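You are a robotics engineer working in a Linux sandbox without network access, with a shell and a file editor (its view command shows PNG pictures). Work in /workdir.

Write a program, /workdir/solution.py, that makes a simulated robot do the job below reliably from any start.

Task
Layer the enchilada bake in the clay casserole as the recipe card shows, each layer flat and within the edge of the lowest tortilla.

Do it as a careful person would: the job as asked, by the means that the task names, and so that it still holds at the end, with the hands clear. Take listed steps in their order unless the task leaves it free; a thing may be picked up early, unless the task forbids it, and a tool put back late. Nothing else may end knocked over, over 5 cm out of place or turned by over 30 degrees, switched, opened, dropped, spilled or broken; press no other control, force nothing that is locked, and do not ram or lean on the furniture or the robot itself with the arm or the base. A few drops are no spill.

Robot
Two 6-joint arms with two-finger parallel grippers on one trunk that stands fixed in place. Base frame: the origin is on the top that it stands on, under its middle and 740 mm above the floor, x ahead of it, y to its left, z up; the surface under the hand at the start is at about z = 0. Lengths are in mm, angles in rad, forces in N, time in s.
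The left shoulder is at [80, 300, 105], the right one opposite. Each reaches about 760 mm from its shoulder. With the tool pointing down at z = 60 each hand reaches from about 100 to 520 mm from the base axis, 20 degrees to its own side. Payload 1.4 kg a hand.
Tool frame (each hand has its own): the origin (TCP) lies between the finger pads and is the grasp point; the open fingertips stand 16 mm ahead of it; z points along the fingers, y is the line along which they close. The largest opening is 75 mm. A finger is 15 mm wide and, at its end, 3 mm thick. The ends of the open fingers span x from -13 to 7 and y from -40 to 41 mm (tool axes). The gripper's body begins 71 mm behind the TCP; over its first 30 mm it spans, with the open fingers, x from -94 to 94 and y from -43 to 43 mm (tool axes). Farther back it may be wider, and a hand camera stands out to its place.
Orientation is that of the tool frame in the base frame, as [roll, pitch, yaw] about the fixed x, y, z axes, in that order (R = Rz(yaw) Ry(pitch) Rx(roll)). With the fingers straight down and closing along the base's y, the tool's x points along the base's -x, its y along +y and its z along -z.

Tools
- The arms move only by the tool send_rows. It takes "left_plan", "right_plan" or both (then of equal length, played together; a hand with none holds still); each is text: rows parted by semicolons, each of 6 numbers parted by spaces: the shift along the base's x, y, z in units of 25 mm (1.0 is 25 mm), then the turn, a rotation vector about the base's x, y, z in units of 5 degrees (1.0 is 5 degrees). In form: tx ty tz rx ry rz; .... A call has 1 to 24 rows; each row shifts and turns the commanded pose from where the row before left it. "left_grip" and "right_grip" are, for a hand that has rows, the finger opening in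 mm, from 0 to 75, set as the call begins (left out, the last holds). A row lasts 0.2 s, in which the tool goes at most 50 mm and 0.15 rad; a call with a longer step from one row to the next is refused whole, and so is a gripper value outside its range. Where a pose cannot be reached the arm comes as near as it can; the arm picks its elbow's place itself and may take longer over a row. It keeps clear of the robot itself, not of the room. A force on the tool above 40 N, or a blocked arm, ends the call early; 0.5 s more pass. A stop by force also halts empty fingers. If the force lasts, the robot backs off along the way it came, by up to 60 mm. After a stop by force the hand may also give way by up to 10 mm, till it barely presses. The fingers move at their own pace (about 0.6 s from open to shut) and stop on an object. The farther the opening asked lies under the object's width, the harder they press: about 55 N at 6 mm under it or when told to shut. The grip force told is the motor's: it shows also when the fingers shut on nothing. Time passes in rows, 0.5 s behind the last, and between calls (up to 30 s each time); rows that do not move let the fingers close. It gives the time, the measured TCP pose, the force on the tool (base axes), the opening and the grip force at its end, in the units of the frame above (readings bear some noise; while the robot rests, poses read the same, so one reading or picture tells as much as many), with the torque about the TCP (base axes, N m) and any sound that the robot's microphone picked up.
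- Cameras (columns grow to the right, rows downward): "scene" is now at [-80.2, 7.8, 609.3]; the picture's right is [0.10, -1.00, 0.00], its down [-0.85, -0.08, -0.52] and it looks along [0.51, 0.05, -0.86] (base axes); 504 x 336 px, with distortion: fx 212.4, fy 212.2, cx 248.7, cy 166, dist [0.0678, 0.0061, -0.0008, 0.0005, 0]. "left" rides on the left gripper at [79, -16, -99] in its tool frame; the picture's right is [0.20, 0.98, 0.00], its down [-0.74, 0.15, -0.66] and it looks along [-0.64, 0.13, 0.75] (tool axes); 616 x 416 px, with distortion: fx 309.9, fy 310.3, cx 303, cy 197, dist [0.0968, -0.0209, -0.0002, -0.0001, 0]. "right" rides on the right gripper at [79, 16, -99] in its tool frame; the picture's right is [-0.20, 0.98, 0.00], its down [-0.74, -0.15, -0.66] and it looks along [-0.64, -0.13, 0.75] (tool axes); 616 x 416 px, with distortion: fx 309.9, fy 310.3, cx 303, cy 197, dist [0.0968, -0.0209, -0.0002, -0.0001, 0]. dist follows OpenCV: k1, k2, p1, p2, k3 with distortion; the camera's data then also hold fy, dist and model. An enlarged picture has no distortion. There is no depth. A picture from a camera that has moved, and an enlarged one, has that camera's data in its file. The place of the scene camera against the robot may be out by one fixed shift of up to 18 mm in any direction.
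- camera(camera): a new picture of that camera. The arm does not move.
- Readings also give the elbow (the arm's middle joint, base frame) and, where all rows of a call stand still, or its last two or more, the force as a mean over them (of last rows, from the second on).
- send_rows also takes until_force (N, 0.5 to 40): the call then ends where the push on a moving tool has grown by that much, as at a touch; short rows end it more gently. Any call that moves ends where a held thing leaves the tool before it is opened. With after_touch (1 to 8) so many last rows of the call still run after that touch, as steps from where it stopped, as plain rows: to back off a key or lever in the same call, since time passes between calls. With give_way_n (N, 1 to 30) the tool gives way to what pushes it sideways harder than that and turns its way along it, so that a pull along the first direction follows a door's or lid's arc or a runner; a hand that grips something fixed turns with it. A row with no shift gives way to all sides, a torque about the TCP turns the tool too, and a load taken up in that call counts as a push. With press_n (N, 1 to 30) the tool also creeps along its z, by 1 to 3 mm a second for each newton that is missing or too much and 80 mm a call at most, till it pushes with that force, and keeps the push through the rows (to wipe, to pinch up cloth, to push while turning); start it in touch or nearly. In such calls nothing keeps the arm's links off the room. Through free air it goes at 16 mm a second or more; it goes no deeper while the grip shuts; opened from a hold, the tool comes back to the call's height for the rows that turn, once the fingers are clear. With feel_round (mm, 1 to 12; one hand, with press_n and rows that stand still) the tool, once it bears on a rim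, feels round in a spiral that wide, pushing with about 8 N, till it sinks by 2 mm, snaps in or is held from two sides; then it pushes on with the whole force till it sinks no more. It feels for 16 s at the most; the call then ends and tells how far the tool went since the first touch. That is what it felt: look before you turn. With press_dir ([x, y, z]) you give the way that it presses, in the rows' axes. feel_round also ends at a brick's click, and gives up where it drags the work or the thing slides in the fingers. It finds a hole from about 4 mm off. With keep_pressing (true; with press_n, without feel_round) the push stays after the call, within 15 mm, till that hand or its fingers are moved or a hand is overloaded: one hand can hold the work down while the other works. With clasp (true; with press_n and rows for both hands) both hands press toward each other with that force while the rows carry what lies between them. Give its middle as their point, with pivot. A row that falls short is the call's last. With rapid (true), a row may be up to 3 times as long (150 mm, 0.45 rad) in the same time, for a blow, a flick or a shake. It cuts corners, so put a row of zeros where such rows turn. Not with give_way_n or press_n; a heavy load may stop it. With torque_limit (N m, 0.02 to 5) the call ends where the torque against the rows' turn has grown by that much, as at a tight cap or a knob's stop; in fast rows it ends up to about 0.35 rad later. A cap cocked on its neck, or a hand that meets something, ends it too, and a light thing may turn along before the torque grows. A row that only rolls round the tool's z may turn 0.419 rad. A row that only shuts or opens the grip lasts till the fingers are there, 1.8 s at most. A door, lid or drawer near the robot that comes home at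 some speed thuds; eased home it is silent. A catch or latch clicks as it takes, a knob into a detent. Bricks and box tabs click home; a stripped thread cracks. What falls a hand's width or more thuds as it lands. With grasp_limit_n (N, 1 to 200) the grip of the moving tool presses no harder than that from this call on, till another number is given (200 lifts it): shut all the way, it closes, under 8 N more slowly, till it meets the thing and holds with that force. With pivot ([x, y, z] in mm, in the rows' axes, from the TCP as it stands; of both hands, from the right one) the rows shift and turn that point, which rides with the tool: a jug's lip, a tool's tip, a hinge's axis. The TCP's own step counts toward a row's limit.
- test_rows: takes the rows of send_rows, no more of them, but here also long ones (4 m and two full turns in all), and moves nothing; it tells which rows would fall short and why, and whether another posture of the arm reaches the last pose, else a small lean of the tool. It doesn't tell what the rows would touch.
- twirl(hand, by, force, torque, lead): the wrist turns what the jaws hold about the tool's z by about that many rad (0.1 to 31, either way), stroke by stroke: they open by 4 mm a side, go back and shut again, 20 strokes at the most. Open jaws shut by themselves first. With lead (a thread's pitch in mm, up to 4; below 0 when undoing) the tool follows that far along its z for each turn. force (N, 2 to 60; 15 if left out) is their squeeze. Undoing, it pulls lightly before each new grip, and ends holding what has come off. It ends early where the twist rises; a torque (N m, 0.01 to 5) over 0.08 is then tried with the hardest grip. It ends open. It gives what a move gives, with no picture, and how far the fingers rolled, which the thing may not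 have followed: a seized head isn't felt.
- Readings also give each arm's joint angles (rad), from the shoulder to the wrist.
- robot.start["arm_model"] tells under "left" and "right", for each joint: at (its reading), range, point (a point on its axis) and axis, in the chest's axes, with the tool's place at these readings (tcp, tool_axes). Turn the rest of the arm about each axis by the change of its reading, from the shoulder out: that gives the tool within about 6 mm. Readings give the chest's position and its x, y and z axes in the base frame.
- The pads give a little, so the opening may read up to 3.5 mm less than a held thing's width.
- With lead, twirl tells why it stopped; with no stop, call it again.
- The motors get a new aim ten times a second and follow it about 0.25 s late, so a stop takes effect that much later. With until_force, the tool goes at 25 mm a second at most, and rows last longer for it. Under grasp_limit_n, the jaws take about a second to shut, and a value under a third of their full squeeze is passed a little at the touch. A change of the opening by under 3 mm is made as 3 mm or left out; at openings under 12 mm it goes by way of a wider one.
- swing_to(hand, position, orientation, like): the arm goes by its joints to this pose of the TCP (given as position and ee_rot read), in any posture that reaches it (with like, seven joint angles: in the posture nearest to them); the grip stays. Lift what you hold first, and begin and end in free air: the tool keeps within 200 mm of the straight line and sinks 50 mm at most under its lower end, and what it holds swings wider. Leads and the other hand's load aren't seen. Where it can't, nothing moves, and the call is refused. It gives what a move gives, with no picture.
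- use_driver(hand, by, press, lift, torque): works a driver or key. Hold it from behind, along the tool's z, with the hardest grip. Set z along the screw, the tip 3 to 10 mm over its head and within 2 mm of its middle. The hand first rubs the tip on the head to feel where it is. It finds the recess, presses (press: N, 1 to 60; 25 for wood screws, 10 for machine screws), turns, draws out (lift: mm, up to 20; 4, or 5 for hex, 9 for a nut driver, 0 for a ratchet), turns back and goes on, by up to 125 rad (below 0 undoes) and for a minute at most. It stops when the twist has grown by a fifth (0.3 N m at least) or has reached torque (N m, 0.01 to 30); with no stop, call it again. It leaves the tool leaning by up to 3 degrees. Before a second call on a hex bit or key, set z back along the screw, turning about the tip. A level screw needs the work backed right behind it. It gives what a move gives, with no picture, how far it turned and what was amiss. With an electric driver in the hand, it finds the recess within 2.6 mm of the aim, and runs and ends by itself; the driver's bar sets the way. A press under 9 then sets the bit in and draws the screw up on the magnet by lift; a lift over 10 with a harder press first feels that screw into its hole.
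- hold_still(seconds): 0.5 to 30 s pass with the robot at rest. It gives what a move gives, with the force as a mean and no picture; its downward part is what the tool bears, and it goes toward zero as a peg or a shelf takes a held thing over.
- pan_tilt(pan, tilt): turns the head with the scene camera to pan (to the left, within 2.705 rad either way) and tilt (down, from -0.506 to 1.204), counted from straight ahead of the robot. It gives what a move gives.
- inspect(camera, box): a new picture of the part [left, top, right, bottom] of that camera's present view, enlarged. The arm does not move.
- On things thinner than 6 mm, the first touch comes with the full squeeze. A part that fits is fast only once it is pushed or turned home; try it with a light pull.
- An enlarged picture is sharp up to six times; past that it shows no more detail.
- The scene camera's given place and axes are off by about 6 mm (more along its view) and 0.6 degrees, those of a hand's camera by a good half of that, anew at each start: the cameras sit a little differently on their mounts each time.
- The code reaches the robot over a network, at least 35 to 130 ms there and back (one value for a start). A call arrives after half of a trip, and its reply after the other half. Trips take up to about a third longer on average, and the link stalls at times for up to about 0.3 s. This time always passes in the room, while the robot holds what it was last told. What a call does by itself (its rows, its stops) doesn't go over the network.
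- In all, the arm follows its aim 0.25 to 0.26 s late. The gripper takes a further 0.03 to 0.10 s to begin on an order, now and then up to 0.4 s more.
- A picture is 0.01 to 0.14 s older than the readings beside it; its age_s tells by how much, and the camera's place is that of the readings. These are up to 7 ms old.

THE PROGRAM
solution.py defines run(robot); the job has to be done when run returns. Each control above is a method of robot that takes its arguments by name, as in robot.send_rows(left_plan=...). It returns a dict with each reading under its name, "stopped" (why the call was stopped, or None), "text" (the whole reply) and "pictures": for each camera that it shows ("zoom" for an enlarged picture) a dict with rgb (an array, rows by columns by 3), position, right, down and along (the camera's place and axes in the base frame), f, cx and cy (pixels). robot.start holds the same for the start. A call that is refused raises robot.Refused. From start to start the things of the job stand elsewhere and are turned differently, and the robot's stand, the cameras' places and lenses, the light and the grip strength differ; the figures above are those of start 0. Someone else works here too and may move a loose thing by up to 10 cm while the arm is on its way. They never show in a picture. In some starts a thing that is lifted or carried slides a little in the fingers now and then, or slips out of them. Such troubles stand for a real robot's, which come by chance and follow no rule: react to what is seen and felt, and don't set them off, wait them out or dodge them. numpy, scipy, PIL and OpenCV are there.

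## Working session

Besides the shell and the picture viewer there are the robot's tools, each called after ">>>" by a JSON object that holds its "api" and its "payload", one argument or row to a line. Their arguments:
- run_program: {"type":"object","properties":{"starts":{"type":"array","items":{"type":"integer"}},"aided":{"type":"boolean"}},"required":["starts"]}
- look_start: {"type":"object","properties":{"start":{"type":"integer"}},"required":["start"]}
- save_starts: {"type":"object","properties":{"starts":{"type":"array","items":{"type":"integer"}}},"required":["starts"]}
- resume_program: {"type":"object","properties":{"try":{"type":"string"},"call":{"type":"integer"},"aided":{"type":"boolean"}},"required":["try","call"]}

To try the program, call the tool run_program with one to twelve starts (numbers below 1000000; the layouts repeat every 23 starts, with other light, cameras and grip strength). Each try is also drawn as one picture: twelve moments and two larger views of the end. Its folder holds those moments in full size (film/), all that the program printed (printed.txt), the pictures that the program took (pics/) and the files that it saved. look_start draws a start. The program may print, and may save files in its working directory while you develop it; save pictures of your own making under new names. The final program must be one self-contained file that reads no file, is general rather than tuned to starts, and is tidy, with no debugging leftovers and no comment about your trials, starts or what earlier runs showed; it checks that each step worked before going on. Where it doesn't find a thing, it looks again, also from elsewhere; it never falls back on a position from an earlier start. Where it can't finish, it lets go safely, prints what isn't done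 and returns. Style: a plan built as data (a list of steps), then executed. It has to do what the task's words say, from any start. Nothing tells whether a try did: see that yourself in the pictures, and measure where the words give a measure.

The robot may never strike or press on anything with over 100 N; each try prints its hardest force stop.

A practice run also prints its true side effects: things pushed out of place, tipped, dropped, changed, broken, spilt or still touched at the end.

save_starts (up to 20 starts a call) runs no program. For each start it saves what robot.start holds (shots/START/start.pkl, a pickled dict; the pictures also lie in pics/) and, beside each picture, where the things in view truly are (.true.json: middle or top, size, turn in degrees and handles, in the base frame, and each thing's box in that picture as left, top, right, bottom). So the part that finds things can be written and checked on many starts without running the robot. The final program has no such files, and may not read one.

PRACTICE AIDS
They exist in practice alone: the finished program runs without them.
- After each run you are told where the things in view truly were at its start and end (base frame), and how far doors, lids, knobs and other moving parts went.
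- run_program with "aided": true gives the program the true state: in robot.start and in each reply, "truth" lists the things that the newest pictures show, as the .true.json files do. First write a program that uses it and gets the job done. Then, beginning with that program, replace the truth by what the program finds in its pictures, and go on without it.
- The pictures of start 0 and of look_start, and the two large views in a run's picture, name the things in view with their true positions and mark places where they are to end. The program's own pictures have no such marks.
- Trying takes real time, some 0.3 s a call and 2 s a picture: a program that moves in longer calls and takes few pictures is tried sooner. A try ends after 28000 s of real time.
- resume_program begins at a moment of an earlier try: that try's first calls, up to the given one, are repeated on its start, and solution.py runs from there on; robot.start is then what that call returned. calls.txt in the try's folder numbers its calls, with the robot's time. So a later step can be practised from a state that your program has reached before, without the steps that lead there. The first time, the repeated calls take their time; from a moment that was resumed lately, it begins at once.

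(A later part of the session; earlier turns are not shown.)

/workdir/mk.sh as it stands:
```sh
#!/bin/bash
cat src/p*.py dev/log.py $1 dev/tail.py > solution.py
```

```bash
cd /workdir && cat src/p2_camera.py
```

```text
# ------------------------------------------------------------------------------------ pictures

class Lens:
    """Maps between points in a camera's frame and its pixels."""

    def __init__(self, picture):
        self.size = np.array(picture["rgb"].shape[1::-1])
        self.focal = np.array([picture["f"], picture.get("fy", picture["f"])])
        self.middle = np.array([picture["cx"], picture["cy"]])
        self.radial = np.asarray(picture.get("dist", [0, 0]), float)[:2]

    def stretch(self, plane):
        r2 = np.minimum((plane**2).sum(-1, keepdims=True), 2.5)
        return 1 + r2 * (self.radial[0] + r2 * self.radial[1])

    def pixels(self, points):
        plane = points[..., :2] / np.maximum(points[..., 2:], 1e-3)
        return plane * self.stretch(plane) * self.focal + self.middle

    def rays(self, pixels):
        plane = seen = (pixels - self.middle) / self.focal
        for _ in range(6):
            plane = seen / self.stretch(plane)
        rays = vector(plane[..., 0], plane[..., 1], 1)
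        return rays / norm(rays)[..., None]


def seen_from(camera, points):
    return (points - place_of(camera)[..., None, :]) @ camera[..., :3, :3]


def lookup(mask, pixels):
    """The mask's values at these pixels; False outside it."""
    size = np.array(mask.shape[::-1])
    pixels = np.nan_to_num(pixels, nan=-1.0)
    index = np.clip(pixels, 0, size - 1).astype(int)
    return mask[index[..., 1], index[..., 0]] & ((pixels >= 0) & (pixels < size)).all(-1)


@dataclass
class Shot:
    """A hand camera's picture, with the joint angles at which it was taken."""
    rgb: np.ndarray
    joints: np.ndarray
    free: np.ndarray

    @cached_property
    def colour(self):
        return np.log(cv2.GaussianBlur(self.rgb.astype(np.float32), (0, 0), 0.8) + 12)

    def channel(self, weights):
        return self.colour @ np.float32(weights)


BRIGHT, PALE, RED, GREEN, WARM = (1, 0, 0), (0, 0, 1), (1, -1, 0), (-0.6, 1, -0.4), (1, 0, -1)


def find_edges(image, pixels, reach, least):
    """Where the image falls most steeply across an outline, going to its left-hand side.

    Gives the outline's normals, the edge points, and which of those are clear edges.
    """
    along = np.gradient(pixels, axis=0)
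    normals = np.c_[-along[:, 1], along[:, 0]] / (norm(along)[:, None] + 1e-9)
    steps = np.arange(-reach - 1, reach + 1.01, 0.25)
    samples = pixels[:, None] + steps[:, None] * normals[:, None]
    fall = -4 * np.gradient(map_coordinates(image, samples.T[::-1], order=1, mode="nearest").T, axis=1)
    best = fall.argmax(1)
    clear = (fall.max(1) > least) & (abs(steps[best]) <= reach)
    return normals, samples[np.arange(len(best)), best], clear


# -------------------------------------------------------------------------------------- things

def mushroom_face(x, y):
    cap = (np.hypot(x / 19.3, (y + 4) / 21.8) < 1) & (y > -4.5)
    gills = np.hypot((abs(x) - 12) / 4.8, (y + 1.6) / 2.1) < 1
    return cap & ~gills | (abs(x) < 6.5) & (y > -17.5) & (y < 0)


def onion_face(x, y):
    return (np.hypot(x, y + 11) < 22) & (y > -11)


def jalapeno_face(x, y):
    return abs(np.hypot(x, y) - 11.8) < 2.2


@dataclass(frozen=True)
class Kind:
    """A kind of thing: its size, the height of its edge, the tint in which it stands out, and its looks."""
    name: str
    radius: float
    height: float
    tint: tuple
    face: object = None
    turns: bool = False

    def covers(self, x, y):
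        return self.face(x, y) if self.face else np.hypot(x, y) < self.radius


DISH = Kind("casserole", 100.0, 43.0, RED)
TORTILLA = Kind("tortilla", 69.1, 19.0, BRIGHT)
CHEESE = Kind("cheese slice", 56.2, 19.0, BRIGHT)
MUSHROOM = Kind("mushroom slice", 20.0, 10.0, PALE, mushroom_face, True)
ONION = Kind("onion slice", 24.0, 10.0, PALE, onion_face, True)
JALAPENO = Kind("jalapeno ring", 14.0, 10.0, GREEN, jalapeno_face)
SHEETS, TOPPINGS = (TORTILLA, CHEESE), (MUSHROOM, ONION, JALAPENO)
ROUNDS = (DISH, *SHEETS)
RIM_WIDTH, DISH_FLOOR, DISH_FLOOR_RADIUS = 6.0, 7.0, 85.0
SHEET_THICKNESS, TOPPING_THICKNESS, SLATE_HEIGHT = 2.0, 10.0, 8.0
SLAT_WIDTH, SLAT_HEIGHT, SLAT_PITCH = 14.0, 18.0, {TORTILLA: 43.7, CHEESE: 46.5}
CARD_WIDTH, CARD_HEIGHT, CARD_OVERHANG, CARD_LEAN = 420.0, 297.0, 35.0, np.radians(27)


# --------------------------------------------------------------------------------- calibration

@dataclass(eq=False)
class Landmark:
    """A thing whose middle and wavy outline are part of an arm's calibration."""
    kind: Kind
    index: np.ndarray
    yaw: float = 0.0
    support: float = 0.0

    def centre(self, state):
        return state[self.index[:3]]

    def outline(self, state, inset=0.0):
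        angle = np.arange(72) * 2 * np.pi / 72
        waves = np.c_[np.cos(3 * angle), np.sin(3 * angle), np.cos(7 * angle), np.sin(7 * angle)]
        return ring(self.centre(state), self.kind.radius - inset + waves @ state[self.index[3:]])


class Calibration:
    """A Kalman filter over one arm's errors and the places of the things it has seen."""

    OFFSET, SAG, BASE, MOUNT, TWIST, SLACK = (slice(0, 6), slice(6, 10), slice(10, 13),
                                              slice(13, 16), slice(16, 19), slice(19, 25))
    SLACK_SIZE = np.array([0.002, 0.002, 0.002, 0.003, 0.004, 0.004])
    PIXEL_NOISE = 1.5

    def __init__(self, side, joints, picture):
        self.side, self.first, self.last = side, joints, joints
        self.lens = Lens(picture)
        axes = np.array([picture["right"], picture["down"], picture["along"]]).T
        camera = make_pose(picture["position"], Rotation.from_matrix(axes).as_matrix())
        self.mount = np.linalg.inv(tool_pose(side, joints)) @ camera
        self.state = np.zeros(25)
        self.state[1], self.state[self.SAG] = -0.021, (0.019, 0.024, 0.15, 0.1)
        spread = np.r_[0.01, 0.012, 0.015, 0.025, 0.03, 0.04, 0.004, 0.008, 0.04, 0.06,
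                       3, 3, 3, 4, 3, 4, 0.004, 0.004, 0.004, self.SLACK_SIZE]
        self.covariance = np.diag(spread**2)
        self.landmarks = []

    def bent(self, q, state):
        error = state[self.OFFSET] + state[self.SLACK] + np.zeros_like(q)
        error[..., 1:5] += state[self.SAG] * gravity_load(self.side, q)
        return error

    def base_shift(self, state):
        """The readings are about right where the arm starts, whatever its joints' errors."""
        error = self.bent(self.first, state) - state[self.SLACK]
        read, true = tool_pose(self.side, np.array([self.first, self.first + error]))
        return state[self.BASE] + place_of(read) - place_of(true)

    def links(self, q, state=None):
        """Where the arm's links truly are at these joint readings."""
        state = self.state if state is None else state
        return shift(self.base_shift(state)) @ np.array(arm_links(self.side, q + self.bent(q, state)))

    def tool(self, q, state=None):
        return self.links(q, state)[-1]

    def joints(self, pose):
        """The joint readings at which the tool is truly at this pose."""
        true = solve_joints(self.side, shift(-self.base_shift(self.state)) @ pose)
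        return true - self.bent(true - self.bent(true, self.state), self.state)

    def mounted(self, state=None):
        state = self.state if state is None else state
        return shift(state[self.MOUNT]) @ self.mount @ make_pose(
            np.zeros(3), Rotation.from_rotvec(state[self.TWIST]).as_matrix())

    def camera(self, q, state=None):
        return self.tool(q, state) @ self.mounted(state)

    def project(self, camera, points):
        return self.lens.pixels(seen_from(camera, points))

    def locate(self, shot, pixel, height):
        """The point at this height that shows at the pixel."""
        camera = self.camera(shot.joints)
        ray = camera[:3, :3] @ self.lens.rays(pixel)
        return place_of(camera) + ray * (height - place_of(camera)[Z]) / ray[Z]

    def free_view(self, opening, held=None):
        """The part of the picture that isn't hidden by the hand, or by what it holds (points in the tool's frame)."""
        width, height = self.lens.size
        hidden = np.zeros((height, width), np.uint8)
        finger = np.r_[FINGER_OUTLINE, [[6, 26, -56], [6, 26, -66], [6, 0, -66], [-75, 2, -58]]]
        for part in [on_finger(finger, sign, opening) for sign in (-1, 1)] + ([] if held is None else [held]):
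            corners = np.clip(self.project(self.mounted(), part), -5000, 5000)
            cv2.fillConvexPoly(hidden, cv2.convexHull(corners.round().astype(np.int32)), 1)
        slider = self.project(self.mounted(), vector(10, np.array([-40, 0, 40]), -63))
        hidden[int(slider[:, 1].min()):] = 1
        hidden[:1] = hidden[:, :1] = hidden[:, -1:] = 1
        return cv2.dilate(hidden, np.ones((11, 11), np.uint8)) == 0

    def move_on(self, q):
        """The play in the joints settles anew as they turn."""
        keep = np.ones(len(self.state))
        keep[self.SLACK] = np.exp(-norm(q - self.last) / 0.4 - 0.05)
        self.state = self.state * keep
        self.covariance = self.covariance * np.outer(keep, keep)
        self.covariance[self.SLACK, self.SLACK] += np.diag((1 - keep[self.SLACK]**2) * self.SLACK_SIZE**2)
        self.last = q

    def add(self, kind, centre, height_spread=0.1):
        landmark = Landmark(kind, len(self.state) + np.arange(7))
        self.state = np.r_[self.state, centre, np.zeros(4)]
        self.covariance = np.pad(self.covariance, (0, 7))
        self.covariance[landmark.index, landmark.index] = np.r_[40, 40, height_spread,
                                                                np.full(4, 0.6 if kind in SHEETS else 0.01)]**2
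        self.landmarks.append(landmark)
        return landmark

    def drop(self, landmark):
        self.state = np.delete(self.state, landmark.index)
        self.covariance = np.delete(np.delete(self.covariance, landmark.index, 0), landmark.index, 1)
        self.landmarks.remove(landmark)
        for other in self.landmarks:
            other.index = other.index - 7 * (other.index[0] > landmark.index[0])

    def loosen(self, landmark, spread):
        """Allows that the thing may have shifted by about that much."""
        self.covariance[landmark.index[:2], landmark.index[:2]] += spread**2

    def centre(self, landmark):
        return landmark.centre(self.state)

    def known(self, *kinds):
        return [landmark for landmark in self.landmarks if landmark.kind in kinds]

    def nearest(self, kind, place, within):
        near = [m for m in self.known(kind) if norm((self.centre(m) - place)[:2]) < within]
        return min(near, key=lambda m: norm(self.centre(m) - place), default=None)

    def fuse(self, measure, landmarks, reaches, noise=PIXEL_NOISE):
        """Updates the filter; measure(reach) gives a function that tells a state's misses, in pixels."""
        prior, weight = self.state.copy(), np.linalg.inv(self.covariance)
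        used = np.concatenate([np.arange(self.SLACK.stop), *(landmark.index for landmark in landmarks)])
        nudges = np.diag(np.sqrt(np.diag(self.covariance)) * 1e-3)[used]
        for reach in reaches:
            misses, origin = measure(reach), self.state
            miss = misses(origin)
            slope = np.zeros((len(miss), len(origin)))
            slope[:, used] = np.array([(misses(origin + nudge) - miss) / nudge.max() for nudge in nudges]).T
            for _ in range(4):
                left = miss + slope @ (self.state - origin)
                trust = slope.T / (noise**2 * (1 + (left / (reach / 3))**2))
                information = weight + trust @ slope
                self.state = self.state - np.linalg.solve(information, trust @ left + weight @ (self.state - prior))
        self.covariance = np.linalg.inv(information)

    def fit_points(self, shot, landmarks, pixels, noise):
        """Refines the filter from the pixels at which the landmarks' middles show."""
        def misses(state):
            centres = np.array([landmark.centre(state) for landmark in landmarks])
            return (self.project(self.camera(shot.joints, state), centres) - pixels).ravel()

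        self.fuse(lambda reach: misses, landmarks, (300, 8 * noise), noise)

    def fit_outlines(self, outlines, curves, landmarks, reaches):
        """Pulls outlines onto the edges in pictures; tells for each how many points show and how many fit.

        outlines(state) gives the pixels of each; curves holds for each the image, its mask of
        usable pixels, the least contrast, and which points count.
        """
        def search(reach):
            for pixels, (image, free, least, counts) in zip(outlines(self.state), curves):
                normals, edges, clear = find_edges(image, pixels, reach, least)
                shown = lookup(free, pixels) & counts
                yield normals * (shown & clear & lookup(free, edges))[:, None], edges, shown, pixels

        def measure(reach):
            normals, edges, *_ = map(np.concatenate, zip(*search(reach)))
            return lambda state: ((np.concatenate(outlines(state)) - edges) * normals).sum(1)

        self.fuse(measure, landmarks, reaches)
        return [(shown.sum(), (normals.any(1) & (norm(pixels - edges) < 1.5)).sum())
                for normals, edges, shown, pixels in search(3)]

    def fit_fingers(self, shots, opening):
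        """Finds how the camera sits on the hand, from the fingers' outline against changing backgrounds."""
        image = np.log(np.mean([shot.rgb[..., 0] for shot in shots], 0) + 12)
        outline = subdivide(FINGER_OUTLINE, 6)
        fingers = [on_finger(outline, sign, opening)[::-sign] for sign in (-1, 1)]
        curves = [(-cv2.GaussianBlur(image, (0, 0), 0.8), np.ones(image.shape, bool), 0.05, True)] * 2
        self.fit_outlines(lambda state: [self.project(self.mounted(state), finger) for finger in fingers],
                          curves, [], (24, 12, 5, 3))

    def fit_rounds(self, shot, landmarks, reaches=(10, 5, 3)):
        """Refines the filter from the edges of round things, and notes each one's share of fitting edge."""
        if not landmarks:
            return
        eye = place_of(self.camera(shot.joints))
        parts, curves = [], []
        for landmark in landmarks:
            if landmark.kind is DISH:
                rim = landmark.outline(self.state)
                outward = (rim - self.centre(landmark)) / DISH.radius
                wall_hidden = ((eye - rim) * outward).sum(1) < 0.1 * (eye[Z] - DISH.height)
                parts += [(landmark, 0.0), (landmark, RIM_WIDTH)]
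                curves += [(shot.channel(RED), shot.free, 0.035, wall_hidden),
                           (-shot.channel((0.5, 0.5, 0)), shot.free, 0.035, True)]
            else:
                parts.append((landmark, 0.0))
                curves.append((shot.channel(landmark.kind.tint), shot.free, 0.04, True))

        def outlines(state):
            camera = self.camera(shot.joints, state)
            return [self.project(camera, landmark.outline(state, inset)) for landmark, inset in parts]

        counts = self.fit_outlines(outlines, curves, landmarks, reaches)
        for landmark in landmarks:
            shown, fitting = np.sum([c for c, part in zip(counts, parts) if part[0] is landmark], 0)
            landmark.support = fitting / max(shown, 20)
```

```bash
cd /workdir && cat src/p4_vision.py
```

```text
# -------------------------------------------------------------------------------------- seeing

TABLE = vector(np.arange(60, 760, 20)[:, None], np.arange(-860, 861, 20), TOPPING_THICKNESS)


@dataclass(eq=False)
class Sighting:
    kind: Kind
    centre: np.ndarray
    pixel: np.ndarray
    yaw: float
    score: float


class TopView:
    """A shot redrawn on a level plane: for each cell its place and its colour, and whether it is seen."""

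    def __init__(self, model, shot, centre, half, step, flattest=0.35):
        self.model, self.camera, self.step = model, model.camera(shot.joints), step
        self.eye = place_of(self.camera)
        cells = np.arange(-(half // step), half // step + 1) * step
        self.places = centre + vector(cells[:, None], cells[None, :], 0)
        pixels = np.clip(model.project(self.camera, self.places), -9, 9999).astype(np.float32)
        rays = self.eye - self.places
        self.seen = lookup(shot.free, pixels) & (rays[..., Z] > flattest * norm(rays))
        self.colour = cv2.remap(shot.colour, pixels, None, cv2.INTER_LINEAR)

    def channel(self, tint):
        return self.colour @ np.float32(tint)

    def shows_well(self, points, margin=22):
        """Which of the points are seen from near and from above, with all that lies round them."""
        rays = self.eye - self.places
        well = np.uint8(self.seen & (norm(rays) < 380) & (rays[..., Z] > 0.6 * norm(rays)))
        disc = cv2.getStructuringElement(cv2.MORPH_ELLIPSE, (2 * int(margin / self.step) + 1,) * 2)
        well = cv2.erode(well, disc, borderType=cv2.BORDER_CONSTANT, borderValue=0)
        return lookup(well > 0, (points - self.places[0, 0])[..., 1::-1] / self.step)

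    def smoothed(self, image, blur):
        seen = np.float32(self.seen)
        total, weight = (cv2.GaussianBlur(part, (0, 0), blur / self.step) for part in (image * seen, seen))
        return total / (weight + 1e-6)

    def slopes(self, tint, blur, faint):
        """The way in which the tint grows at each cell; about 1 long at any edge that is more than faint."""
        image = self.channel(tint)
        slopes = np.array(np.gradient(self.smoothed(image, blur) - self.smoothed(image, 4 * blur))) * 3.5 * blur / self.step
        return np.float32(slopes * self.seen / (maximum_filter(np.hypot(*slopes), 3) + faint))

    def match(self, slopes, covers, size, yaw, fewest):
        """For each cell, how well the edges about it fit the shape; less where under that share of it shows."""
        half = int(size / self.step) + 4
        fine = (np.arange(-3 * half - 1, 3 * half + 2) / 3) * self.step
        x, y = fine[:, None], fine[None, :]
        shape = np.float32(covers(x * np.cos(yaw) + y * np.sin(yaw), y * np.cos(yaw) - x * np.sin(yaw)))
        edges = np.array(np.gradient(cv2.GaussianBlur(shape, (0, 0), 1.8)[1::3, 1::3]))
        fit, shown = (sum(cv2.filter2D(image, -1, kernel, borderType=cv2.BORDER_CONSTANT) for image, kernel in pairs)
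                      for pairs in (zip(slopes, edges), [(np.float32(self.seen), np.hypot(*edges))]))
        return fit / np.maximum(shown, fewest * np.hypot(*edges).sum())

    def find(self, kind, least, fewest=0.8, yaws=None):
        """The things of this kind that show here, the clearest first."""
        if yaws is None:
            yaws = np.radians(np.arange(0, 360, 12)) if kind.turns else [0.0]
        slopes = self.slopes(kind.tint, 0.9 * self.step, 0.25 if kind in SHEETS else 0.08)
        scores = np.array([self.match(slopes, kind.covers, kind.radius, yaw, fewest) for yaw in yaws])
        score = scores.max(0)
        peaks = (score > least) & (score == maximum_filter(score, int(kind.radius / self.step) * 2 + 1))
        sightings = []
        for i, j in np.argwhere(peaks[1:-1, 1:-1]) + 1:
            turn = scores[:, i, j].argmax()
            between_cells = vector(summit(*scores[turn, i - 1:i + 2, j]), summit(*scores[turn, i, j - 1:j + 2]), 0)
            centre = self.places[i, j] + self.step * between_cells
            sightings.append(Sighting(kind, centre, self.model.project(self.camera, centre[None])[0],
                                      yaws[turn], score[i, j]))
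        return sorted(sightings, key=lambda sighting: -sighting.score)


def summit(before, at, after):
    """Where the parabola through three evenly spaced values peaks, counted from the middle one."""
    return float(np.clip((after - before) / (4 * at - 2 * before - 2 * after + 1e-9), -0.5, 0.5))


def tints_at(model, shot, tint, points):
    """The tint in which a shot shows these points; NaN where it doesn't show them."""
    pixels = np.moveaxis(model.project(model.camera(shot.joints), points), -1, 0)
    return map_coordinates(np.where(shot.free, shot.channel(tint), np.nan), pixels[::-1], order=0, cval=np.nan)


def ring_tint(model, shot, tint, centre, radius, percentile=50):
    values = tints_at(model, shot, tint, ring(centre, radius, 36))
    return np.nanpercentile(values, percentile) if np.isfinite(values).any() else np.nan


def share_shown(model, shot, landmark, flattest=0.4):
    """How much of a landmark's outline the shot should show."""
    camera, outline = model.camera(shot.joints), landmark.outline(model.state)
    rays = place_of(camera) - outline
    return (lookup(shot.free, model.project(camera, outline)) & (rays[:, Z] > flattest * norm(rays))).mean()


def follow_rounds(model, shot):
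    """Fits the round things that should be in view; gives those that turn out not to be there."""
    shares = {landmark: share_shown(model, shot, landmark) for landmark in model.known(*ROUNDS)}
    shown = [landmark for landmark in shares if shares[landmark] > 0.2]
    before = model.state, model.covariance
    model.fit_rounds(shot, shown)
    missed = [landmark for landmark in shown if landmark.support < 0.35]
    if missed:
        model.state, model.covariance = before
        model.fit_rounds(shot, [landmark for landmark in shown if landmark not in missed])
    return [landmark for landmark in missed if shares[landmark] > 0.5]


def sight_rounds(model, shot):
    """The casserole and the sheets that a shot shows, the clearest first."""
    eye = place_of(model.camera(shot.joints))
    high = TopView(model, shot, at_height(eye, DISH.height), 500, 6, 0.4)
    low = TopView(model, shot, at_height(eye, TORTILLA.height), 480, 4, 0.4)
    dishes = [s for s in high.find(DISH, 0.36, 0.6)
              if ring_tint(model, shot, RED, s.centre, DISH.radius - RIM_WIDTH / 2) > 0.44]
    sheets = [s for kind in SHEETS for s in low.find(kind, 0.28, 0.6)
              if ring_tint(model, shot, RED, s.centre, 0.8 * kind.radius) < 0.55]
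    return dishes[:1] + sorted(sheets, key=lambda s: -s.score)


def spot_rounds(model, shot, rough=False):
    """Brings the round things' landmarks up to date with a shot; rough is for an arm not yet calibrated."""
    sightings = sight_rounds(model, shot)
    again = {model.nearest(sighting.kind, sighting.centre, 45): sighting.pixel for sighting in sightings[::-1]}
    again.pop(None, None)
    if rough and again:
        model.fit_points(shot, list(again), list(again.values()), 6.0)
    for landmark in follow_rounds(model, shot):
        model.drop(landmark)
    for sighting in sightings:
        kind = sighting.kind
        centre = model.locate(shot, sighting.pixel, kind.height)
        if any(norm(model.centre(other) - centre) < 0.7 * (kind.radius + other.kind.radius)
               for other in model.known(*ROUNDS)):
            continue
        before = model.state, model.covariance
        landmark = model.add(kind, centre)
        model.fit_rounds(shot, [landmark], (16, 8, 4, 3))
        if landmark.support < (0.55 if kind is DISH else 0.7):
            model.drop(landmark)
            model.state, model.covariance = before


def on_slate(model, shot, points):
    """For points at the slate's height: 1 where the shot shows the slate, 0 where it doesn't, NaN where unseen."""
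    warmth = tints_at(model, shot, WARM, at_height(points, SLATE_HEIGHT))
    return np.where(np.isnan(warmth), np.nan, warmth < 0.28)


def stands_out(model, shot, sighting):
    """By how much a topping's face is paler than nearly all that lies around it."""
    kind, centre = sighting.kind, sighting.centre
    return (ring_tint(model, shot, kind.tint, centre, 12 if kind is JALAPENO else 7, 60)
            - ring_tint(model, shot, kind.tint, centre, kind.radius + 8, 80))


def sight_toppings(model, shot, room, centre, half, step):
    """The toppings that a shot shows about a place, each at the height of what it lies on."""
    view = TopView(model, shot, at_height(centre, TOPPING_THICKNESS + SLATE_HEIGHT / 2), half, step, 0.3)
    view.seen &= room.open_table(view.places, view.eye)
    sightings = []
    for sighting in sorted((s for kind in TOPPINGS for s in view.find(kind, 0.3)), key=lambda s: -s.score):
        if stands_out(model, shot, sighting) > 0.04 and all(norm(s.centre - sighting.centre) > 22 for s in sightings):
            sightings.append(sighting)
    for sighting in sightings:
        around = on_slate(model, shot, ring(sighting.centre, sighting.kind.radius + 9, 24))
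        slate = np.nansum(around) / max(np.isfinite(around).sum(), 1)
        height = TOPPING_THICKNESS + np.interp(slate, [0.15, 0.45], [0, SLATE_HEIGHT])
        sighting.centre = at_height(model.locate(shot, sighting.pixel, height), height)
    return view, sightings


def spot_toppings(model, shot, room, centre, half, step=1.5):
    """Brings the toppings' landmarks about a place up to date with a shot."""
    view, sightings = sight_toppings(model, shot, room, centre, half, step)
    room.looks += view.shows_well(TABLE)
    seen = {}
    for landmark in model.known(*TOPPINGS):
        place, doubted = model.centre(landmark), view.shows_well(model.centre(landmark))
        same = [s for s in sightings if s.kind is landmark.kind and norm(model.locate(shot, s.pixel, place[Z]) - place) < 22
                and not (doubted and abs(s.centre[Z] - place[Z]) > 5)]
        if same:
            seen[landmark] = same[0]
            sightings.remove(same[0])
        elif doubted:
            model.drop(landmark)
    for sighting in sightings:
        ray = view.eye - sighting.centre
        if sighting.score > 0.42 and ray[Z] > 0.45 * norm(ray):
            level_known = sighting.centre[Z] - TOPPING_THICKNESS in (0, SLATE_HEIGHT)
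            seen[model.add(sighting.kind, sighting.centre, 0.7 if level_known else 2.5)] = sighting
    if seen:
        model.fit_points(shot, list(seen), [sighting.pixel for sighting in seen.values()], 1.5)
    for landmark, sighting in seen.items():
        landmark.yaw, landmark.support = sighting.yaw, sighting.score


def find_slats(model, shots, landmark, about=None):
    """The heading of the slats under a sheet, and how far to the left of its middle a gap runs."""
    centre, pitch = model.centre(landmark), SLAT_PITCH[landmark.kind]
    headings = np.radians(np.arange(-90, 90, 0.5))
    across = level(headings + np.pi / 2)[:, :2].T
    waves = np.array([1, 2, 3]) * 2j * np.pi / pitch
    echoes = aligned = 0
    for shot in shots:
        view = TopView(model, shot, at_height(centre, SLAT_HEIGHT), 122, 1.5, 0.5)
        slopes = np.array(np.gradient(2 * view.smoothed(view.channel(BRIGHT), 1.2)))
        slopes *= view.seen / (maximum_filter(np.hypot(*slopes), 7) + 0.1)
        usable = (np.hypot(*slopes) > 0.2) & (norm(view.places - centre) < 122)
        for sheet in model.known(*SHEETS):
            usable &= norm(view.places - model.centre(sheet)) > sheet.kind.radius + 5
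        top, slopes = view.places[usable], slopes[:, usable].T
        foot = top + (top - view.eye) * SLAT_HEIGHT / (view.eye[Z] - SLAT_HEIGHT)
        top, foot = ((points - centre)[:, :2] @ across for points in (top, foot))
        rise = slopes @ across
        slat = np.where(rise > 0, np.minimum(top, foot) - SLAT_WIDTH / 2, np.maximum(top, foot) + SLAT_WIDTH / 2)
        weight = rise**16 / norm(slopes)[:, None]**12
        echoes = echoes + np.array([(weight * np.exp(wave * slat)).sum(0) for wave in waves])
        aligned = aligned + weight.sum(0)
    gaps = np.arange(-pitch / 2, pitch / 2, 0.25)
    score = (echoes.T @ np.exp(-np.outer(waves, gaps + pitch / 2))).real
    square = (aligned[:180] + aligned[180:]).argmax()
    best = max(square, square + 180, key=lambda i: score[i].max() if about is None else abs(np.cos(headings[i] - about)))
    return headings[best], gaps[score[best].argmax()]


def contrast(views, room, tint, inner, *outers):
    """For each row of points, how steadily the tint is higher at the inner ones than at all the outer ones."""
    votes = []
    for model, shot in views:
        values = tints_at(model, shot, tint, np.array([inner, *outers]))
        vote = np.tanh((values[0] - np.maximum(values[1], np.fmax.reduce(values[1:]))) / 0.12)
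        eye = place_of(model.camera(shot.joints))
        votes.append(np.where((norm(inner - eye) > 750) | room.hides(inner, eye), np.nan, vote))
    votes = np.concatenate(votes, -1)
    return np.nansum(votes, -1) / (np.isfinite(votes).sum(-1) + inner.shape[-2])


def find_card(views, room):
    """The pose of the middle of the recipe card's lower edge, from its border and its nine round pictures."""
    def border(inset):
        side, upright = CARD_WIDTH / 2 - inset, np.linspace(12, 200, 8)
        return np.r_[vector(0, side, upright), vector(0, -side, upright), vector(0, np.linspace(-200, 200, 14), inset)]

    def pictures(radius):
        column, row, angle = grid([106, -29, -163], [60, 147, 235], np.radians(np.arange(0, 360, 60)))
        return vector(0, column + radius * np.cos(angle), row + radius * np.sin(angle))

    best, sweeps = np.array([550.0, 0.0, 0.0]), [(12, (18, 36, 0), 9), (6, (3, 3, 4), 6), (2, (3, 4, 3), 4)]
    if room.card is not None:
        best, sweeps = at_height(place_of(room.card), bearing(room.card[:3, X])), sweeps[1:]
    room = replace(room, card=None)
    for step, counts, margin in sweeps:
        options = best + np.transpose(grid(*(np.arange(-n, n + 1) for n in counts))) * step * np.array([1, 1, 0.004])
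        poses = shift(at_height(options, 0)) @ spin(Z, options[:, 2])
        faces = poses @ spin(Y, CARD_LEAN)
        score = (contrast(views, room, PALE, carry(faces, border(margin)), carry(faces, border(-margin)))
                 + 2 * contrast(views, room, WARM, carry(faces, pictures(33 - margin)), carry(faces, pictures(33 + margin))))
        best = options[score.argmax()]
    return poses[score.argmax()], score.max() / 3


def find_wall(views, room, start, end, outward):
    """How far outward from the line between two points the wooden top ends, and how clear that is."""
    distances = np.arange(0, 650, 3.0)
    lines = np.linspace(start, end, 30) + distances[:, None, None] * outward
    score = contrast(views, room, WARM, *(lines + beyond * outward for beyond in (-9, 9, 60, 150, 280)))
    score = np.convolve(score, np.ones(5) / 5, "same")
    return distances[score.argmax()], score.max()
```

```bash
cd /workdir && cat src/p5_room.py src/p6_skills.py
```

```text
# ------------------------------------------------------------------------------------ planning

def outside(*beyond):
    """The distance from a box, given how far a point lies beyond each of its sides; below 0 inside."""
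    return np.sqrt((np.maximum(beyond, 0)**2).sum(0)) + np.minimum(np.max(beyond, 0), 0)


@dataclass
class Room:
    """What the arms have to keep clear of: the casserole, the card, the walls, the low things and each other."""
    arms: list
    dish: np.ndarray = None
    card: np.ndarray = None
    back_wall: float = np.inf
    right_wall: float = -np.inf
    racks: list = field(default_factory=list)
    looks: np.ndarray = field(default_factory=lambda: np.zeros(TABLE.shape[:2]))

    def on_card(self, points):
        """Points in the card's frame: x into its face, z up along it."""
        face = self.card @ spin(Y, CARD_LEAN)
        return (points - place_of(face)) @ face[:3, :3]

    def distance(self, points):
        """How far each point is from the nearest tall thing, below 0 inside it."""
        gaps = [self.back_wall - points[..., X], points[..., Y] - self.right_wall]
        if self.dish is not None:
            out = norm(points[..., :2] - self.dish[:2])
            inner = np.interp(points[..., Z], [DISH_FLOOR, DISH.height], [DISH_FLOOR_RADIUS, DISH.radius - RIM_WIDTH])
            gaps.append(outside(np.maximum(inner - out, out - DISH.radius), points[..., Z] - DISH.height))
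        if self.card is not None:
            local = self.on_card(points)
            before, past = -local[..., X], abs(local[..., Y]) - CARD_WIDTH / 2
            over = points[..., Z] - CARD_HEIGHT * np.cos(CARD_LEAN)
            gaps += [outside(abs(before + 8) - 8, past, over), outside(before, past + CARD_OVERHANG, over)]
        return np.min(gaps, 0)

    def headroom(self, points):
        """How far each point is from the slate, the racks and the toppings."""
        mounds = self.racks + [(arm.model.centre(m), m.kind.radius) for arm in self.arms
                               for m in arm.model.known(*TOPPINGS)]
        gap = points[..., Z] - SLATE_HEIGHT
        near = points[..., Z] < 60
        low = points[near]
        gap[near] = np.min([gap[near], *(np.maximum(norm(low[:, :2] - top[:2]) - radius, low[:, Z] - top[Z])
                                         for top, radius in mounds)], 0)
        return gap

    def hides(self, points, eye):
        """Which of the points can't be seen from there for the card or the casserole."""
        hidden = np.zeros(np.broadcast_shapes(points.shape, eye.shape)[:-1], bool)
        if self.card is not None:
            near, far = self.on_card(eye), self.on_card(points)
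            crossing = far + (near - far) * far[..., :1] / (far[..., :1] - near[..., :1] + 1e-9)
            hidden |= (far[..., X] > -3) & (abs(crossing[..., Y]) < CARD_WIDTH / 2 + 6) & (crossing[..., Z] < CARD_HEIGHT)
        if self.dish is not None:
            crossing = points + (eye - points) * (DISH.height - points[..., 2:]) / (eye[..., 2:] - points[..., 2:])
            hidden |= (norm(crossing[..., :2] - self.dish[:2]) < DISH.radius) & (points[..., Z] < DISH.height)
        return hidden

    def open_table(self, points, eye):
        """Which of the points lie on a part of the table that can be seen from there."""
        off_racks = np.all([norm(points[..., :2] - top[:2]) > radius for top, radius in self.racks], 0)
        return (self.distance(points) > 0) & ~self.hides(points, eye) & off_racks

    def clearance(self, arm, q, opening, low=False, load=None):
        """How much room the arm has at each set of joint readings, in mm; below 0 where it can't go.

        With low, the fingers may be down among the low things, and the hand close over them. load
        holds points of what hangs from the fingertips.
        """
        result = np.full(q.shape[:-1], -np.inf)
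        within = joint_room(q) > 0
        q = q[within]
        links = arm.model.links(q)
        fingers, body = (carry(links[-1], points) for points in hand_shape(arm.side, opening))
        if load is not None:
            body = np.concatenate([body, tip_of(links[-1])[:, None] + load], 1)
        hand, balls = np.concatenate([fingers, body], 1), housings(links)
        gaps = [self.distance(hand).min(1), (self.distance(balls) - HOUSING_RADII).min(1),
                (self.headroom(body) + SLATE_HEIGHT if low else self.headroom(hand)).min(1),
                self_clearance(arm.side, q, opening),
                250 * joint_room(q), 70 * (q[:, 2] - ELBOW_LEAST)]
        for other in self.arms:
            if other is not arm:
                spine = place_of(np.array(arm_links(other.side, other.joints)))
                gaps += [from_segment(np.concatenate([body, balls], 1), a, b).min(1) - girth
                         for a, b, girth in zip(spine, spine[1:], (90, 110, 120, 160))]
        result[within] = np.min(gaps, 0)
        return result

    def pose_clearance(self, arm, poses, opening, low=False, load=None):
        return self.clearance(arm, arm.model.joints(poses), opening, low, load)


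def raised(poses, height):
    return shift(UP * height) @ poses


def stance(arm, heading, reach, height, pitch):
    """Joint angles that hold the fingertips straight out from the shoulder."""
    return arm.model.joints(tip_pose(at_height(arm.base + np.asarray(reach)[..., None] * level(heading), height),
                                     heading, np.radians(pitch)))


def route(arm, room, goal, opening, load=None):
    """Stations on a short and clear way to these joint angles."""
    if joint_room(goal) < 0:
        raise NoRoom(f"the {arm.name} arm does not reach there")
    ends = np.array([arm.joints, goal])
    wanted = min(18, room.clearance(arm, ends, opening, load=load).min() - 2)
    if room.clearance(arm, np.linspace(*ends, 24), opening, load=load).min() >= wanted:
        return [goal]
    heading, posture, roll = grid(-arm.side * np.linspace(*ends[:, 0], 3), range(3), [*ends[:, 5], 0])
    hubs = stance(arm, heading, *np.array([[260, 205, 68], [340, 185, 72], [210, 150, 82]])[posture].T)
    hubs[:, 5] = roll
    above = [arm.model.joints(raised(arm.model.tool(ends), height)) for height in (30, 75)]
    stations = np.concatenate([*above, hubs])
    stations = np.r_[ends, stations[room.clearance(arm, stations, opening, load=load) >= wanted]]
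    a, b = np.triu_indices(len(stations), 1)
    clear = room.clearance(arm, np.linspace(stations[a], stations[b], 14), opening, load=load).min(0)
    costs = np.zeros((len(stations),) * 2)
    costs[a, b] = np.where(clear >= min(wanted, 6),
                           0.5 + norm(stations[a] - stations[b]) + 0.2 * np.maximum(wanted - clear, 0), 0)
    onward = dijkstra(costs, directed=False, indices=1, return_predecessors=True)[1]
    if onward[0] < 0:
        raise NoRoom(f"the {arm.name} arm has no clear way")
    way = [onward[0]]
    while way[-1] != 1:
        way.append(onward[way[-1]])
    return list(stations[way])


def viewpoint(arm, room, points, distance, opening, unlike=()):
    """Joint angles from which the hand camera has a steep, open view of the points, unlike some earlier ones."""
    centre = points.mean(0)
    width, height = arm.model.lens.size
    turn, pitch, roll, column, far = grid(np.radians([-70, -35, 0, 35, 70]), np.radians(np.arange(45, 110, 9)),
                                          np.radians(np.arange(-108, 109, 24)), [0.2, 0.35, 0.5, 0.65, 0.8], [1, 1.3, 1.6])
    tools = tip_pose(np.zeros(3), bearing(centre - arm.base) + turn, pitch, roll)
    cameras = tools @ arm.model.mounted()
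    spots = np.c_[column * width, (0.2 + 0.4 * abs(column - 0.5)) * height]
    rays = np.einsum("nij,nj->ni", cameras[:, :3, :3], arm.model.lens.rays(spots))
    eyes = centre - (far * distance)[:, None] * rays
    poses = shift(eyes - place_of(cameras)) @ tools
    joints = arm.model.joints(poses)
    usable = room.clearance(arm, joints, opening) > 22
    if not usable.any():
        raise NoRoom(f"the {arm.name} camera can't get a view")
    shown = lookup(arm.model.free_view(opening), arm.model.project(poses[usable] @ arm.model.mounted(), points))
    shown &= ~room.hides(points, eyes[usable, None])
    joints = joints[usable]
    score = 2 * shown.mean(-1) - 2 * rays[usable, Z] - 0.8 * far[usable] - 0.12 * norm(joints - arm.joints)
    for earlier in unlike:
        score += 0.6 * np.minimum(norm(joints - earlier), 1.0)
    return joints[score.argmax()]


def resting(arm, room):
    """Joint angles at which the arm is drawn in and turned out of the other one's way."""
    options = stance(arm, arm.side * np.radians(np.arange(45, -20, -5)), 215, 160, 76)
    return options[np.minimum(room.clearance(arm, options, arm.opening), 22).argmax()]


# ------------------------------------------------------------------------------------ handling

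FINGER_LEAN = np.radians(19)
SHEET_OPENING, SLIDE_UNDER = 26.0, 6.0
PAD_WIDTH, PINCH_MARGIN, PINCH_FORCE = 12.0, 9.0, 4.5
ABOVE_TOPPING, ABOVE_STACK = 45.0, 60.0


@dataclass
class Hold:
    """How the hand stands to a thing; each field may also be a row of choices.

    offset leads from the thing's middle to the fingertips: along the heading, to its left, and up.
    """
    offset: np.ndarray
    heading: np.ndarray
    pitch: np.ndarray
    roll: np.ndarray
    opening: np.ndarray

    def __getitem__(self, index):
        return Hold(*(part[index] for part in vars(self).values()))

    def turned(self, heading, pitch):
        same = np.ones_like(heading)
        return Hold(np.outer(same, self.offset), heading, pitch, same * self.roll, same * self.opening)

    def pose(self, centre, ahead=0.0, up=0.0, out=0.0):
        """The tool's pose, shifted ahead and up, and drawn back along the fingers by out."""
        offset = self.offset + vector(ahead - out * np.cos(self.pitch), 0, up + out * np.sin(self.pitch))
        lean = FINGER_LEAN * abs(np.sin(self.roll))
        return shift(centre) @ spin(Z, self.heading) @ tip_pose(offset, 0, self.pitch, self.roll, lean)

    def above(self, centre, height):
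        return self.pose(centre, -0.7 * height * np.cos(self.pitch), height)


def finger_ends(poses, opening):
    """Points on the last 30 mm of both fingers."""
    finger = np.r_[FINGER_OUTLINE[1:6], subdivide(FINGER_OUTLINE[1:6], 4), [[-18, 5, 1]]]
    return np.concatenate([carry(poses @ shift(vector(0, sign * opening / 2, 0)), on_finger(finger, sign, 0))
                           for sign in (-1, 1)], -2)


def beside(points, top, radius):
    """How far the points keep from a low round thing, for each row of them."""
    return np.maximum(norm(points[..., :2] - top[:2]) - radius, 3 * (points[..., Z] - top[Z])).min(-1)


def awkward(arm, holds, place):
    """From 0 where the fingers point away from the shoulder to 1 where they point back at it."""
    return np.sin((holds.heading - bearing(place - arm.base)) / 2)**2


def crowding(clear):
    return 5 * np.exp(-np.maximum(clear, 0) / 9)


def cheapest(holds, cost, usable, what):
    if not usable.any():
        raise NoRoom(f"there is no room to {what}")
    best = np.where(usable, cost, np.inf).argmin()
    return holds[best], cost[best]


def edge_holds(model, sheet):
    """Ways to take a sheet by its edge, with one finger over it and one under it."""
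    heading, aside, pitch, roll = grid(np.radians(np.arange(0, 360, 5)), np.arange(-15, 16, 3.0),
                                       np.radians(np.arange(49, 70, 4)), [-np.pi / 2, np.pi / 2])
    spokes = sheet.outline(model.state) - model.centre(sheet)
    radius = np.interp(heading + np.pi - aside / sheet.kind.radius, bearing(spokes), norm(spokes), period=2 * np.pi)
    depth = np.minimum(10.5, SHEET_OPENING * np.cos(pitch) - 1.5)
    lower = vector((depth - 0.5) / np.tan(pitch) - 2 - np.sqrt(radius**2 - aside**2), aside, -depth)
    return Hold(lower + SHEET_OPENING / 2 * vector(np.sin(pitch), 0, np.cos(pitch)), heading, pitch, roll,
                np.full_like(pitch, SHEET_OPENING))


def room_in_rack(model, sheet, slats, holds):
    """How far the fingers keep from the slats and from the other sheets as they go in and shut."""
    centre, pitch, (heading, gap) = model.centre(sheet), SLAT_PITCH[sheet.kind], slats
    points = np.concatenate([finger_ends(holds.pose(centre, ahead), opening) for ahead, opening
                             in ((-SLIDE_UNDER, SHEET_OPENING), (0, SHEET_OPENING), (0, SHEET_THICKNESS))], -2)
    off_gap = abs(((points - centre) @ level(heading + np.pi / 2) - gap + pitch / 2) % pitch - pitch / 2)
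    gaps = [np.maximum((pitch - SLAT_WIDTH) / 2 - off_gap, 3 * (points[..., Z] - SLAT_HEIGHT)).min(-1)]
    return np.min(gaps + [beside(points, model.centre(other) + UP, other.kind.radius)
                          for other in model.known(*SHEETS) if other is not sheet], 0)


def choose_edge(arm, room, sheet, slats, stack):
    """The best way to take a sheet off its rack, among those in which it can also be laid on the stack."""
    centre = arm.model.centre(sheet)
    holds = edge_holds(arm.model, sheet)
    holds = holds[joint_room(arm.model.joints(holds.pose(centre))) > 0]
    spare = room_in_rack(arm.model, sheet, slats, holds)
    holds, spare = holds[spare > 1.5], spare[spare > 1.5]
    way = np.array([holds.pose(centre), holds.pose(centre, -SLIDE_UNDER, 20, 28)])
    clear = room.pose_clearance(arm, way, SHEET_OPENING, low=True).min(0)
    cost = (abs(holds.offset[:, Y]) / 15 + abs(np.degrees(holds.pitch) - 57) / 7
            + awkward(arm, holds, centre) + crowding(clear) - 0.6 * np.minimum(spare, 6))
    for roll in np.unique(holds.roll):
        typical = Hold(vector(20 - sheet.kind.radius, 0, 9), 0, 0, roll, SHEET_OPENING)
        try:
            cost[holds.roll == roll] += choose_trailing(arm, room, sheet.kind, typical, stack, 10)[1]
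        except NoRoom:
            clear[holds.roll == roll] = 0
    return cheapest(holds, cost, clear > 7, f"take the {sheet.kind.name}")[0]


def peeling(arm, room, kind, hold, centre):
    """Poses that lift a sheet off its rack, tipping the hand over no more than the wrist needs."""
    poses = []
    for part in np.linspace(0.1, 1, 8):
        pitches = hold.pitch + np.radians(np.arange(0, 70, 2))
        holds = hold.turned(np.full_like(pitches, hold.heading), pitches)
        options = holds.pose(centre, 40 * part, 2 * kind.radius * part)
        usable = room.pose_clearance(arm, options, SHEET_THICKNESS, low=True) > 9
        if not usable.any():
            break
        hold = holds[usable.argmax()]
        poses.append(options[usable.argmax()])
    return poses


def hanging(kind):
    """Points round the room that a thing takes up under the fingertips."""
    if kind in TOPPINGS:
        return ring(-6 * UP, kind.radius + 4, 8)
    return np.r_[ring((20 - kind.radius) * UP, kind.radius, 8), ring((15 - 2 * kind.radius) * UP, 30, 6)]


def trailing(kind, hold, stack):
    """Poses that bring a hanging sheet over the stack, set its far edge down and draw it out flat."""
    free = kind.radius - hold.offset[..., X]
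    way = [(free - 25, free + 16 + max(DISH.height - 7 - stack[Z], 0)), (free - 10, free - 11),
           (0.58 * free - 10, 0.62 * free - 9), (10, 11), (0, 0)]
    return np.array([hold.pose(stack, ahead, up) for ahead, up in way])


def choose_trailing(arm, room, kind, hold, stack, least=2):
    turn, pitch = grid(np.radians(np.arange(-120, 121, 8)), np.radians(np.arange(46, 75, 4)))
    holds = hold.turned(bearing(stack - arm.base) + turn, pitch)
    way = np.r_[trailing(kind, holds, stack), [holds.pose(stack, out=22), holds.pose(stack, up=50, out=30)]]
    clear = room.pose_clearance(arm, way, 12, low=True).min(0)
    cost = abs(turn) / 2 + abs(np.degrees(pitch) - 58) / 7 + crowding(clear)
    return cheapest(holds, cost, clear > least, f"lay the {kind.name}")


def pinches(kind, turns):
    """For each turn of the heading from a topping's own x: the best place for the pads, its width, and how unsure."""
    cells = np.arange(-26, 26.1, 0.5)
    pad, best = int(PAD_WIDTH), []
    for turn in turns:
        points = vector(cells[:, None], cells[None, :], 0) @ spin(Z, turn)[:3, :3].T
        shape = kind.covers(points[..., X], points[..., Y])
        faces, touches, slants = [], [], []
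        for sign in (-1, 1):
            profile = sliding_window_view(np.where(shape, sign * cells, -30).max(1), 2 * pad + 1)
            faces.append(profile.max(1))
            touching = profile > faces[-1][:, None] - 0.8
            touches.append((touching * cells[52 - pad:53 + pad]).sum(1) / touching.sum(1))
            slants.append(abs(np.gradient(gaussian_filter(faces[-1], 2), 0.5)))
        ahead, width = cells[pad:-pad], faces[0] + faces[1]
        off_middle = abs(ahead - cells @ shape.sum(1) / shape.sum())
        unsure = abs(touches[0] - touches[1]) / 8 + off_middle / 12 + np.minimum(slants[0] + slants[1], 3)
        unsure = uniform_filter1d(np.where(width > 12, unsure, 9), 13)
        i = unsure.argmin()
        near = slice(max(i - 8, 0), i + 9)
        left, right = faces[1][near].max(), faces[0][near].max()
        best.append((ahead[i], (left - right) / 2, left + right, unsure[i]))
    return np.transpose(best)


def choose_pinch(arm, room, topping, shot):
    """The best way to take a topping between the fingertips."""
    model, kind = arm.model, topping.kind
    centre, headings = model.centre(topping), np.radians(np.arange(0, 360, 5))
    which, pitch = grid(range(len(headings)), np.radians(np.r_[42:50:1.5, 52:91:4]))
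    ahead, aside, width, unsure = pinches(kind, headings - topping.yaw)[:, which]
    offset = vector(ahead - 2.5 + 9 * np.cos(pitch), aside, 2 + 5.6 * np.cos(pitch) - TOPPING_THICKNESS)
    holds = Hold(offset, headings[which], pitch, 0 * pitch, width + 2 * PINCH_MARGIN)
    way = np.array([holds.pose(centre), holds.above(centre, ABOVE_TOPPING)])
    clear = room.pose_clearance(arm, way, 60, low=True).min(0)
    points = finger_ends(way[0], holds.opening)
    others = [(model.centre(other), other.kind.radius) for other in model.known(*TOPPINGS) if other is not topping]
    spare = np.min([beside(points, *other) for other in others + room.racks], 0)
    if centre[Z] < TOPPING_THICKNESS + SLATE_HEIGHT / 2:
        slate = np.nan_to_num(on_slate(model, shot, points)) * (points[..., Z] < SLATE_HEIGHT + 1)
        spare = np.minimum(spare, 8 - 2 * slate.sum(-1))
    cost = (unsure + abs(np.degrees(pitch) - 72) / 15 + awkward(arm, holds, centre) / 2
            + crowding(clear) - np.minimum(spare, 8) / 4)
    return cheapest(holds, cost, clear > 3, f"take the {kind.name}")[0]


def choose_setting(arm, room, kind, hold, spot):
    """The best way to set a topping down with its face at the spot, tilted as little as can be."""
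    heading, tilt = grid(np.radians(np.arange(0, 360, 6)), np.radians(np.arange(-24, 25, 3)))
    holds = hold.turned(heading, hold.pitch + tilt)
    holds.offset[:, Z] += 1.5 + 0.8 * kind.radius * abs(np.sin(tilt))
    way = np.array([holds.pose(spot), holds.above(spot, ABOVE_STACK / 2), holds.above(spot, ABOVE_STACK)])
    clear = room.pose_clearance(arm, way, hold.opening, low=True).min(0)
    cost = abs(np.degrees(tilt)) / 6 + awkward(arm, holds, spot) + crowding(clear)
    return cheapest(holds, cost, clear > 5, f"set the {kind.name} down")
```

```bash
cd /workdir && ./mk.sh && python -c "import solution"
```

```text
(no output)
```

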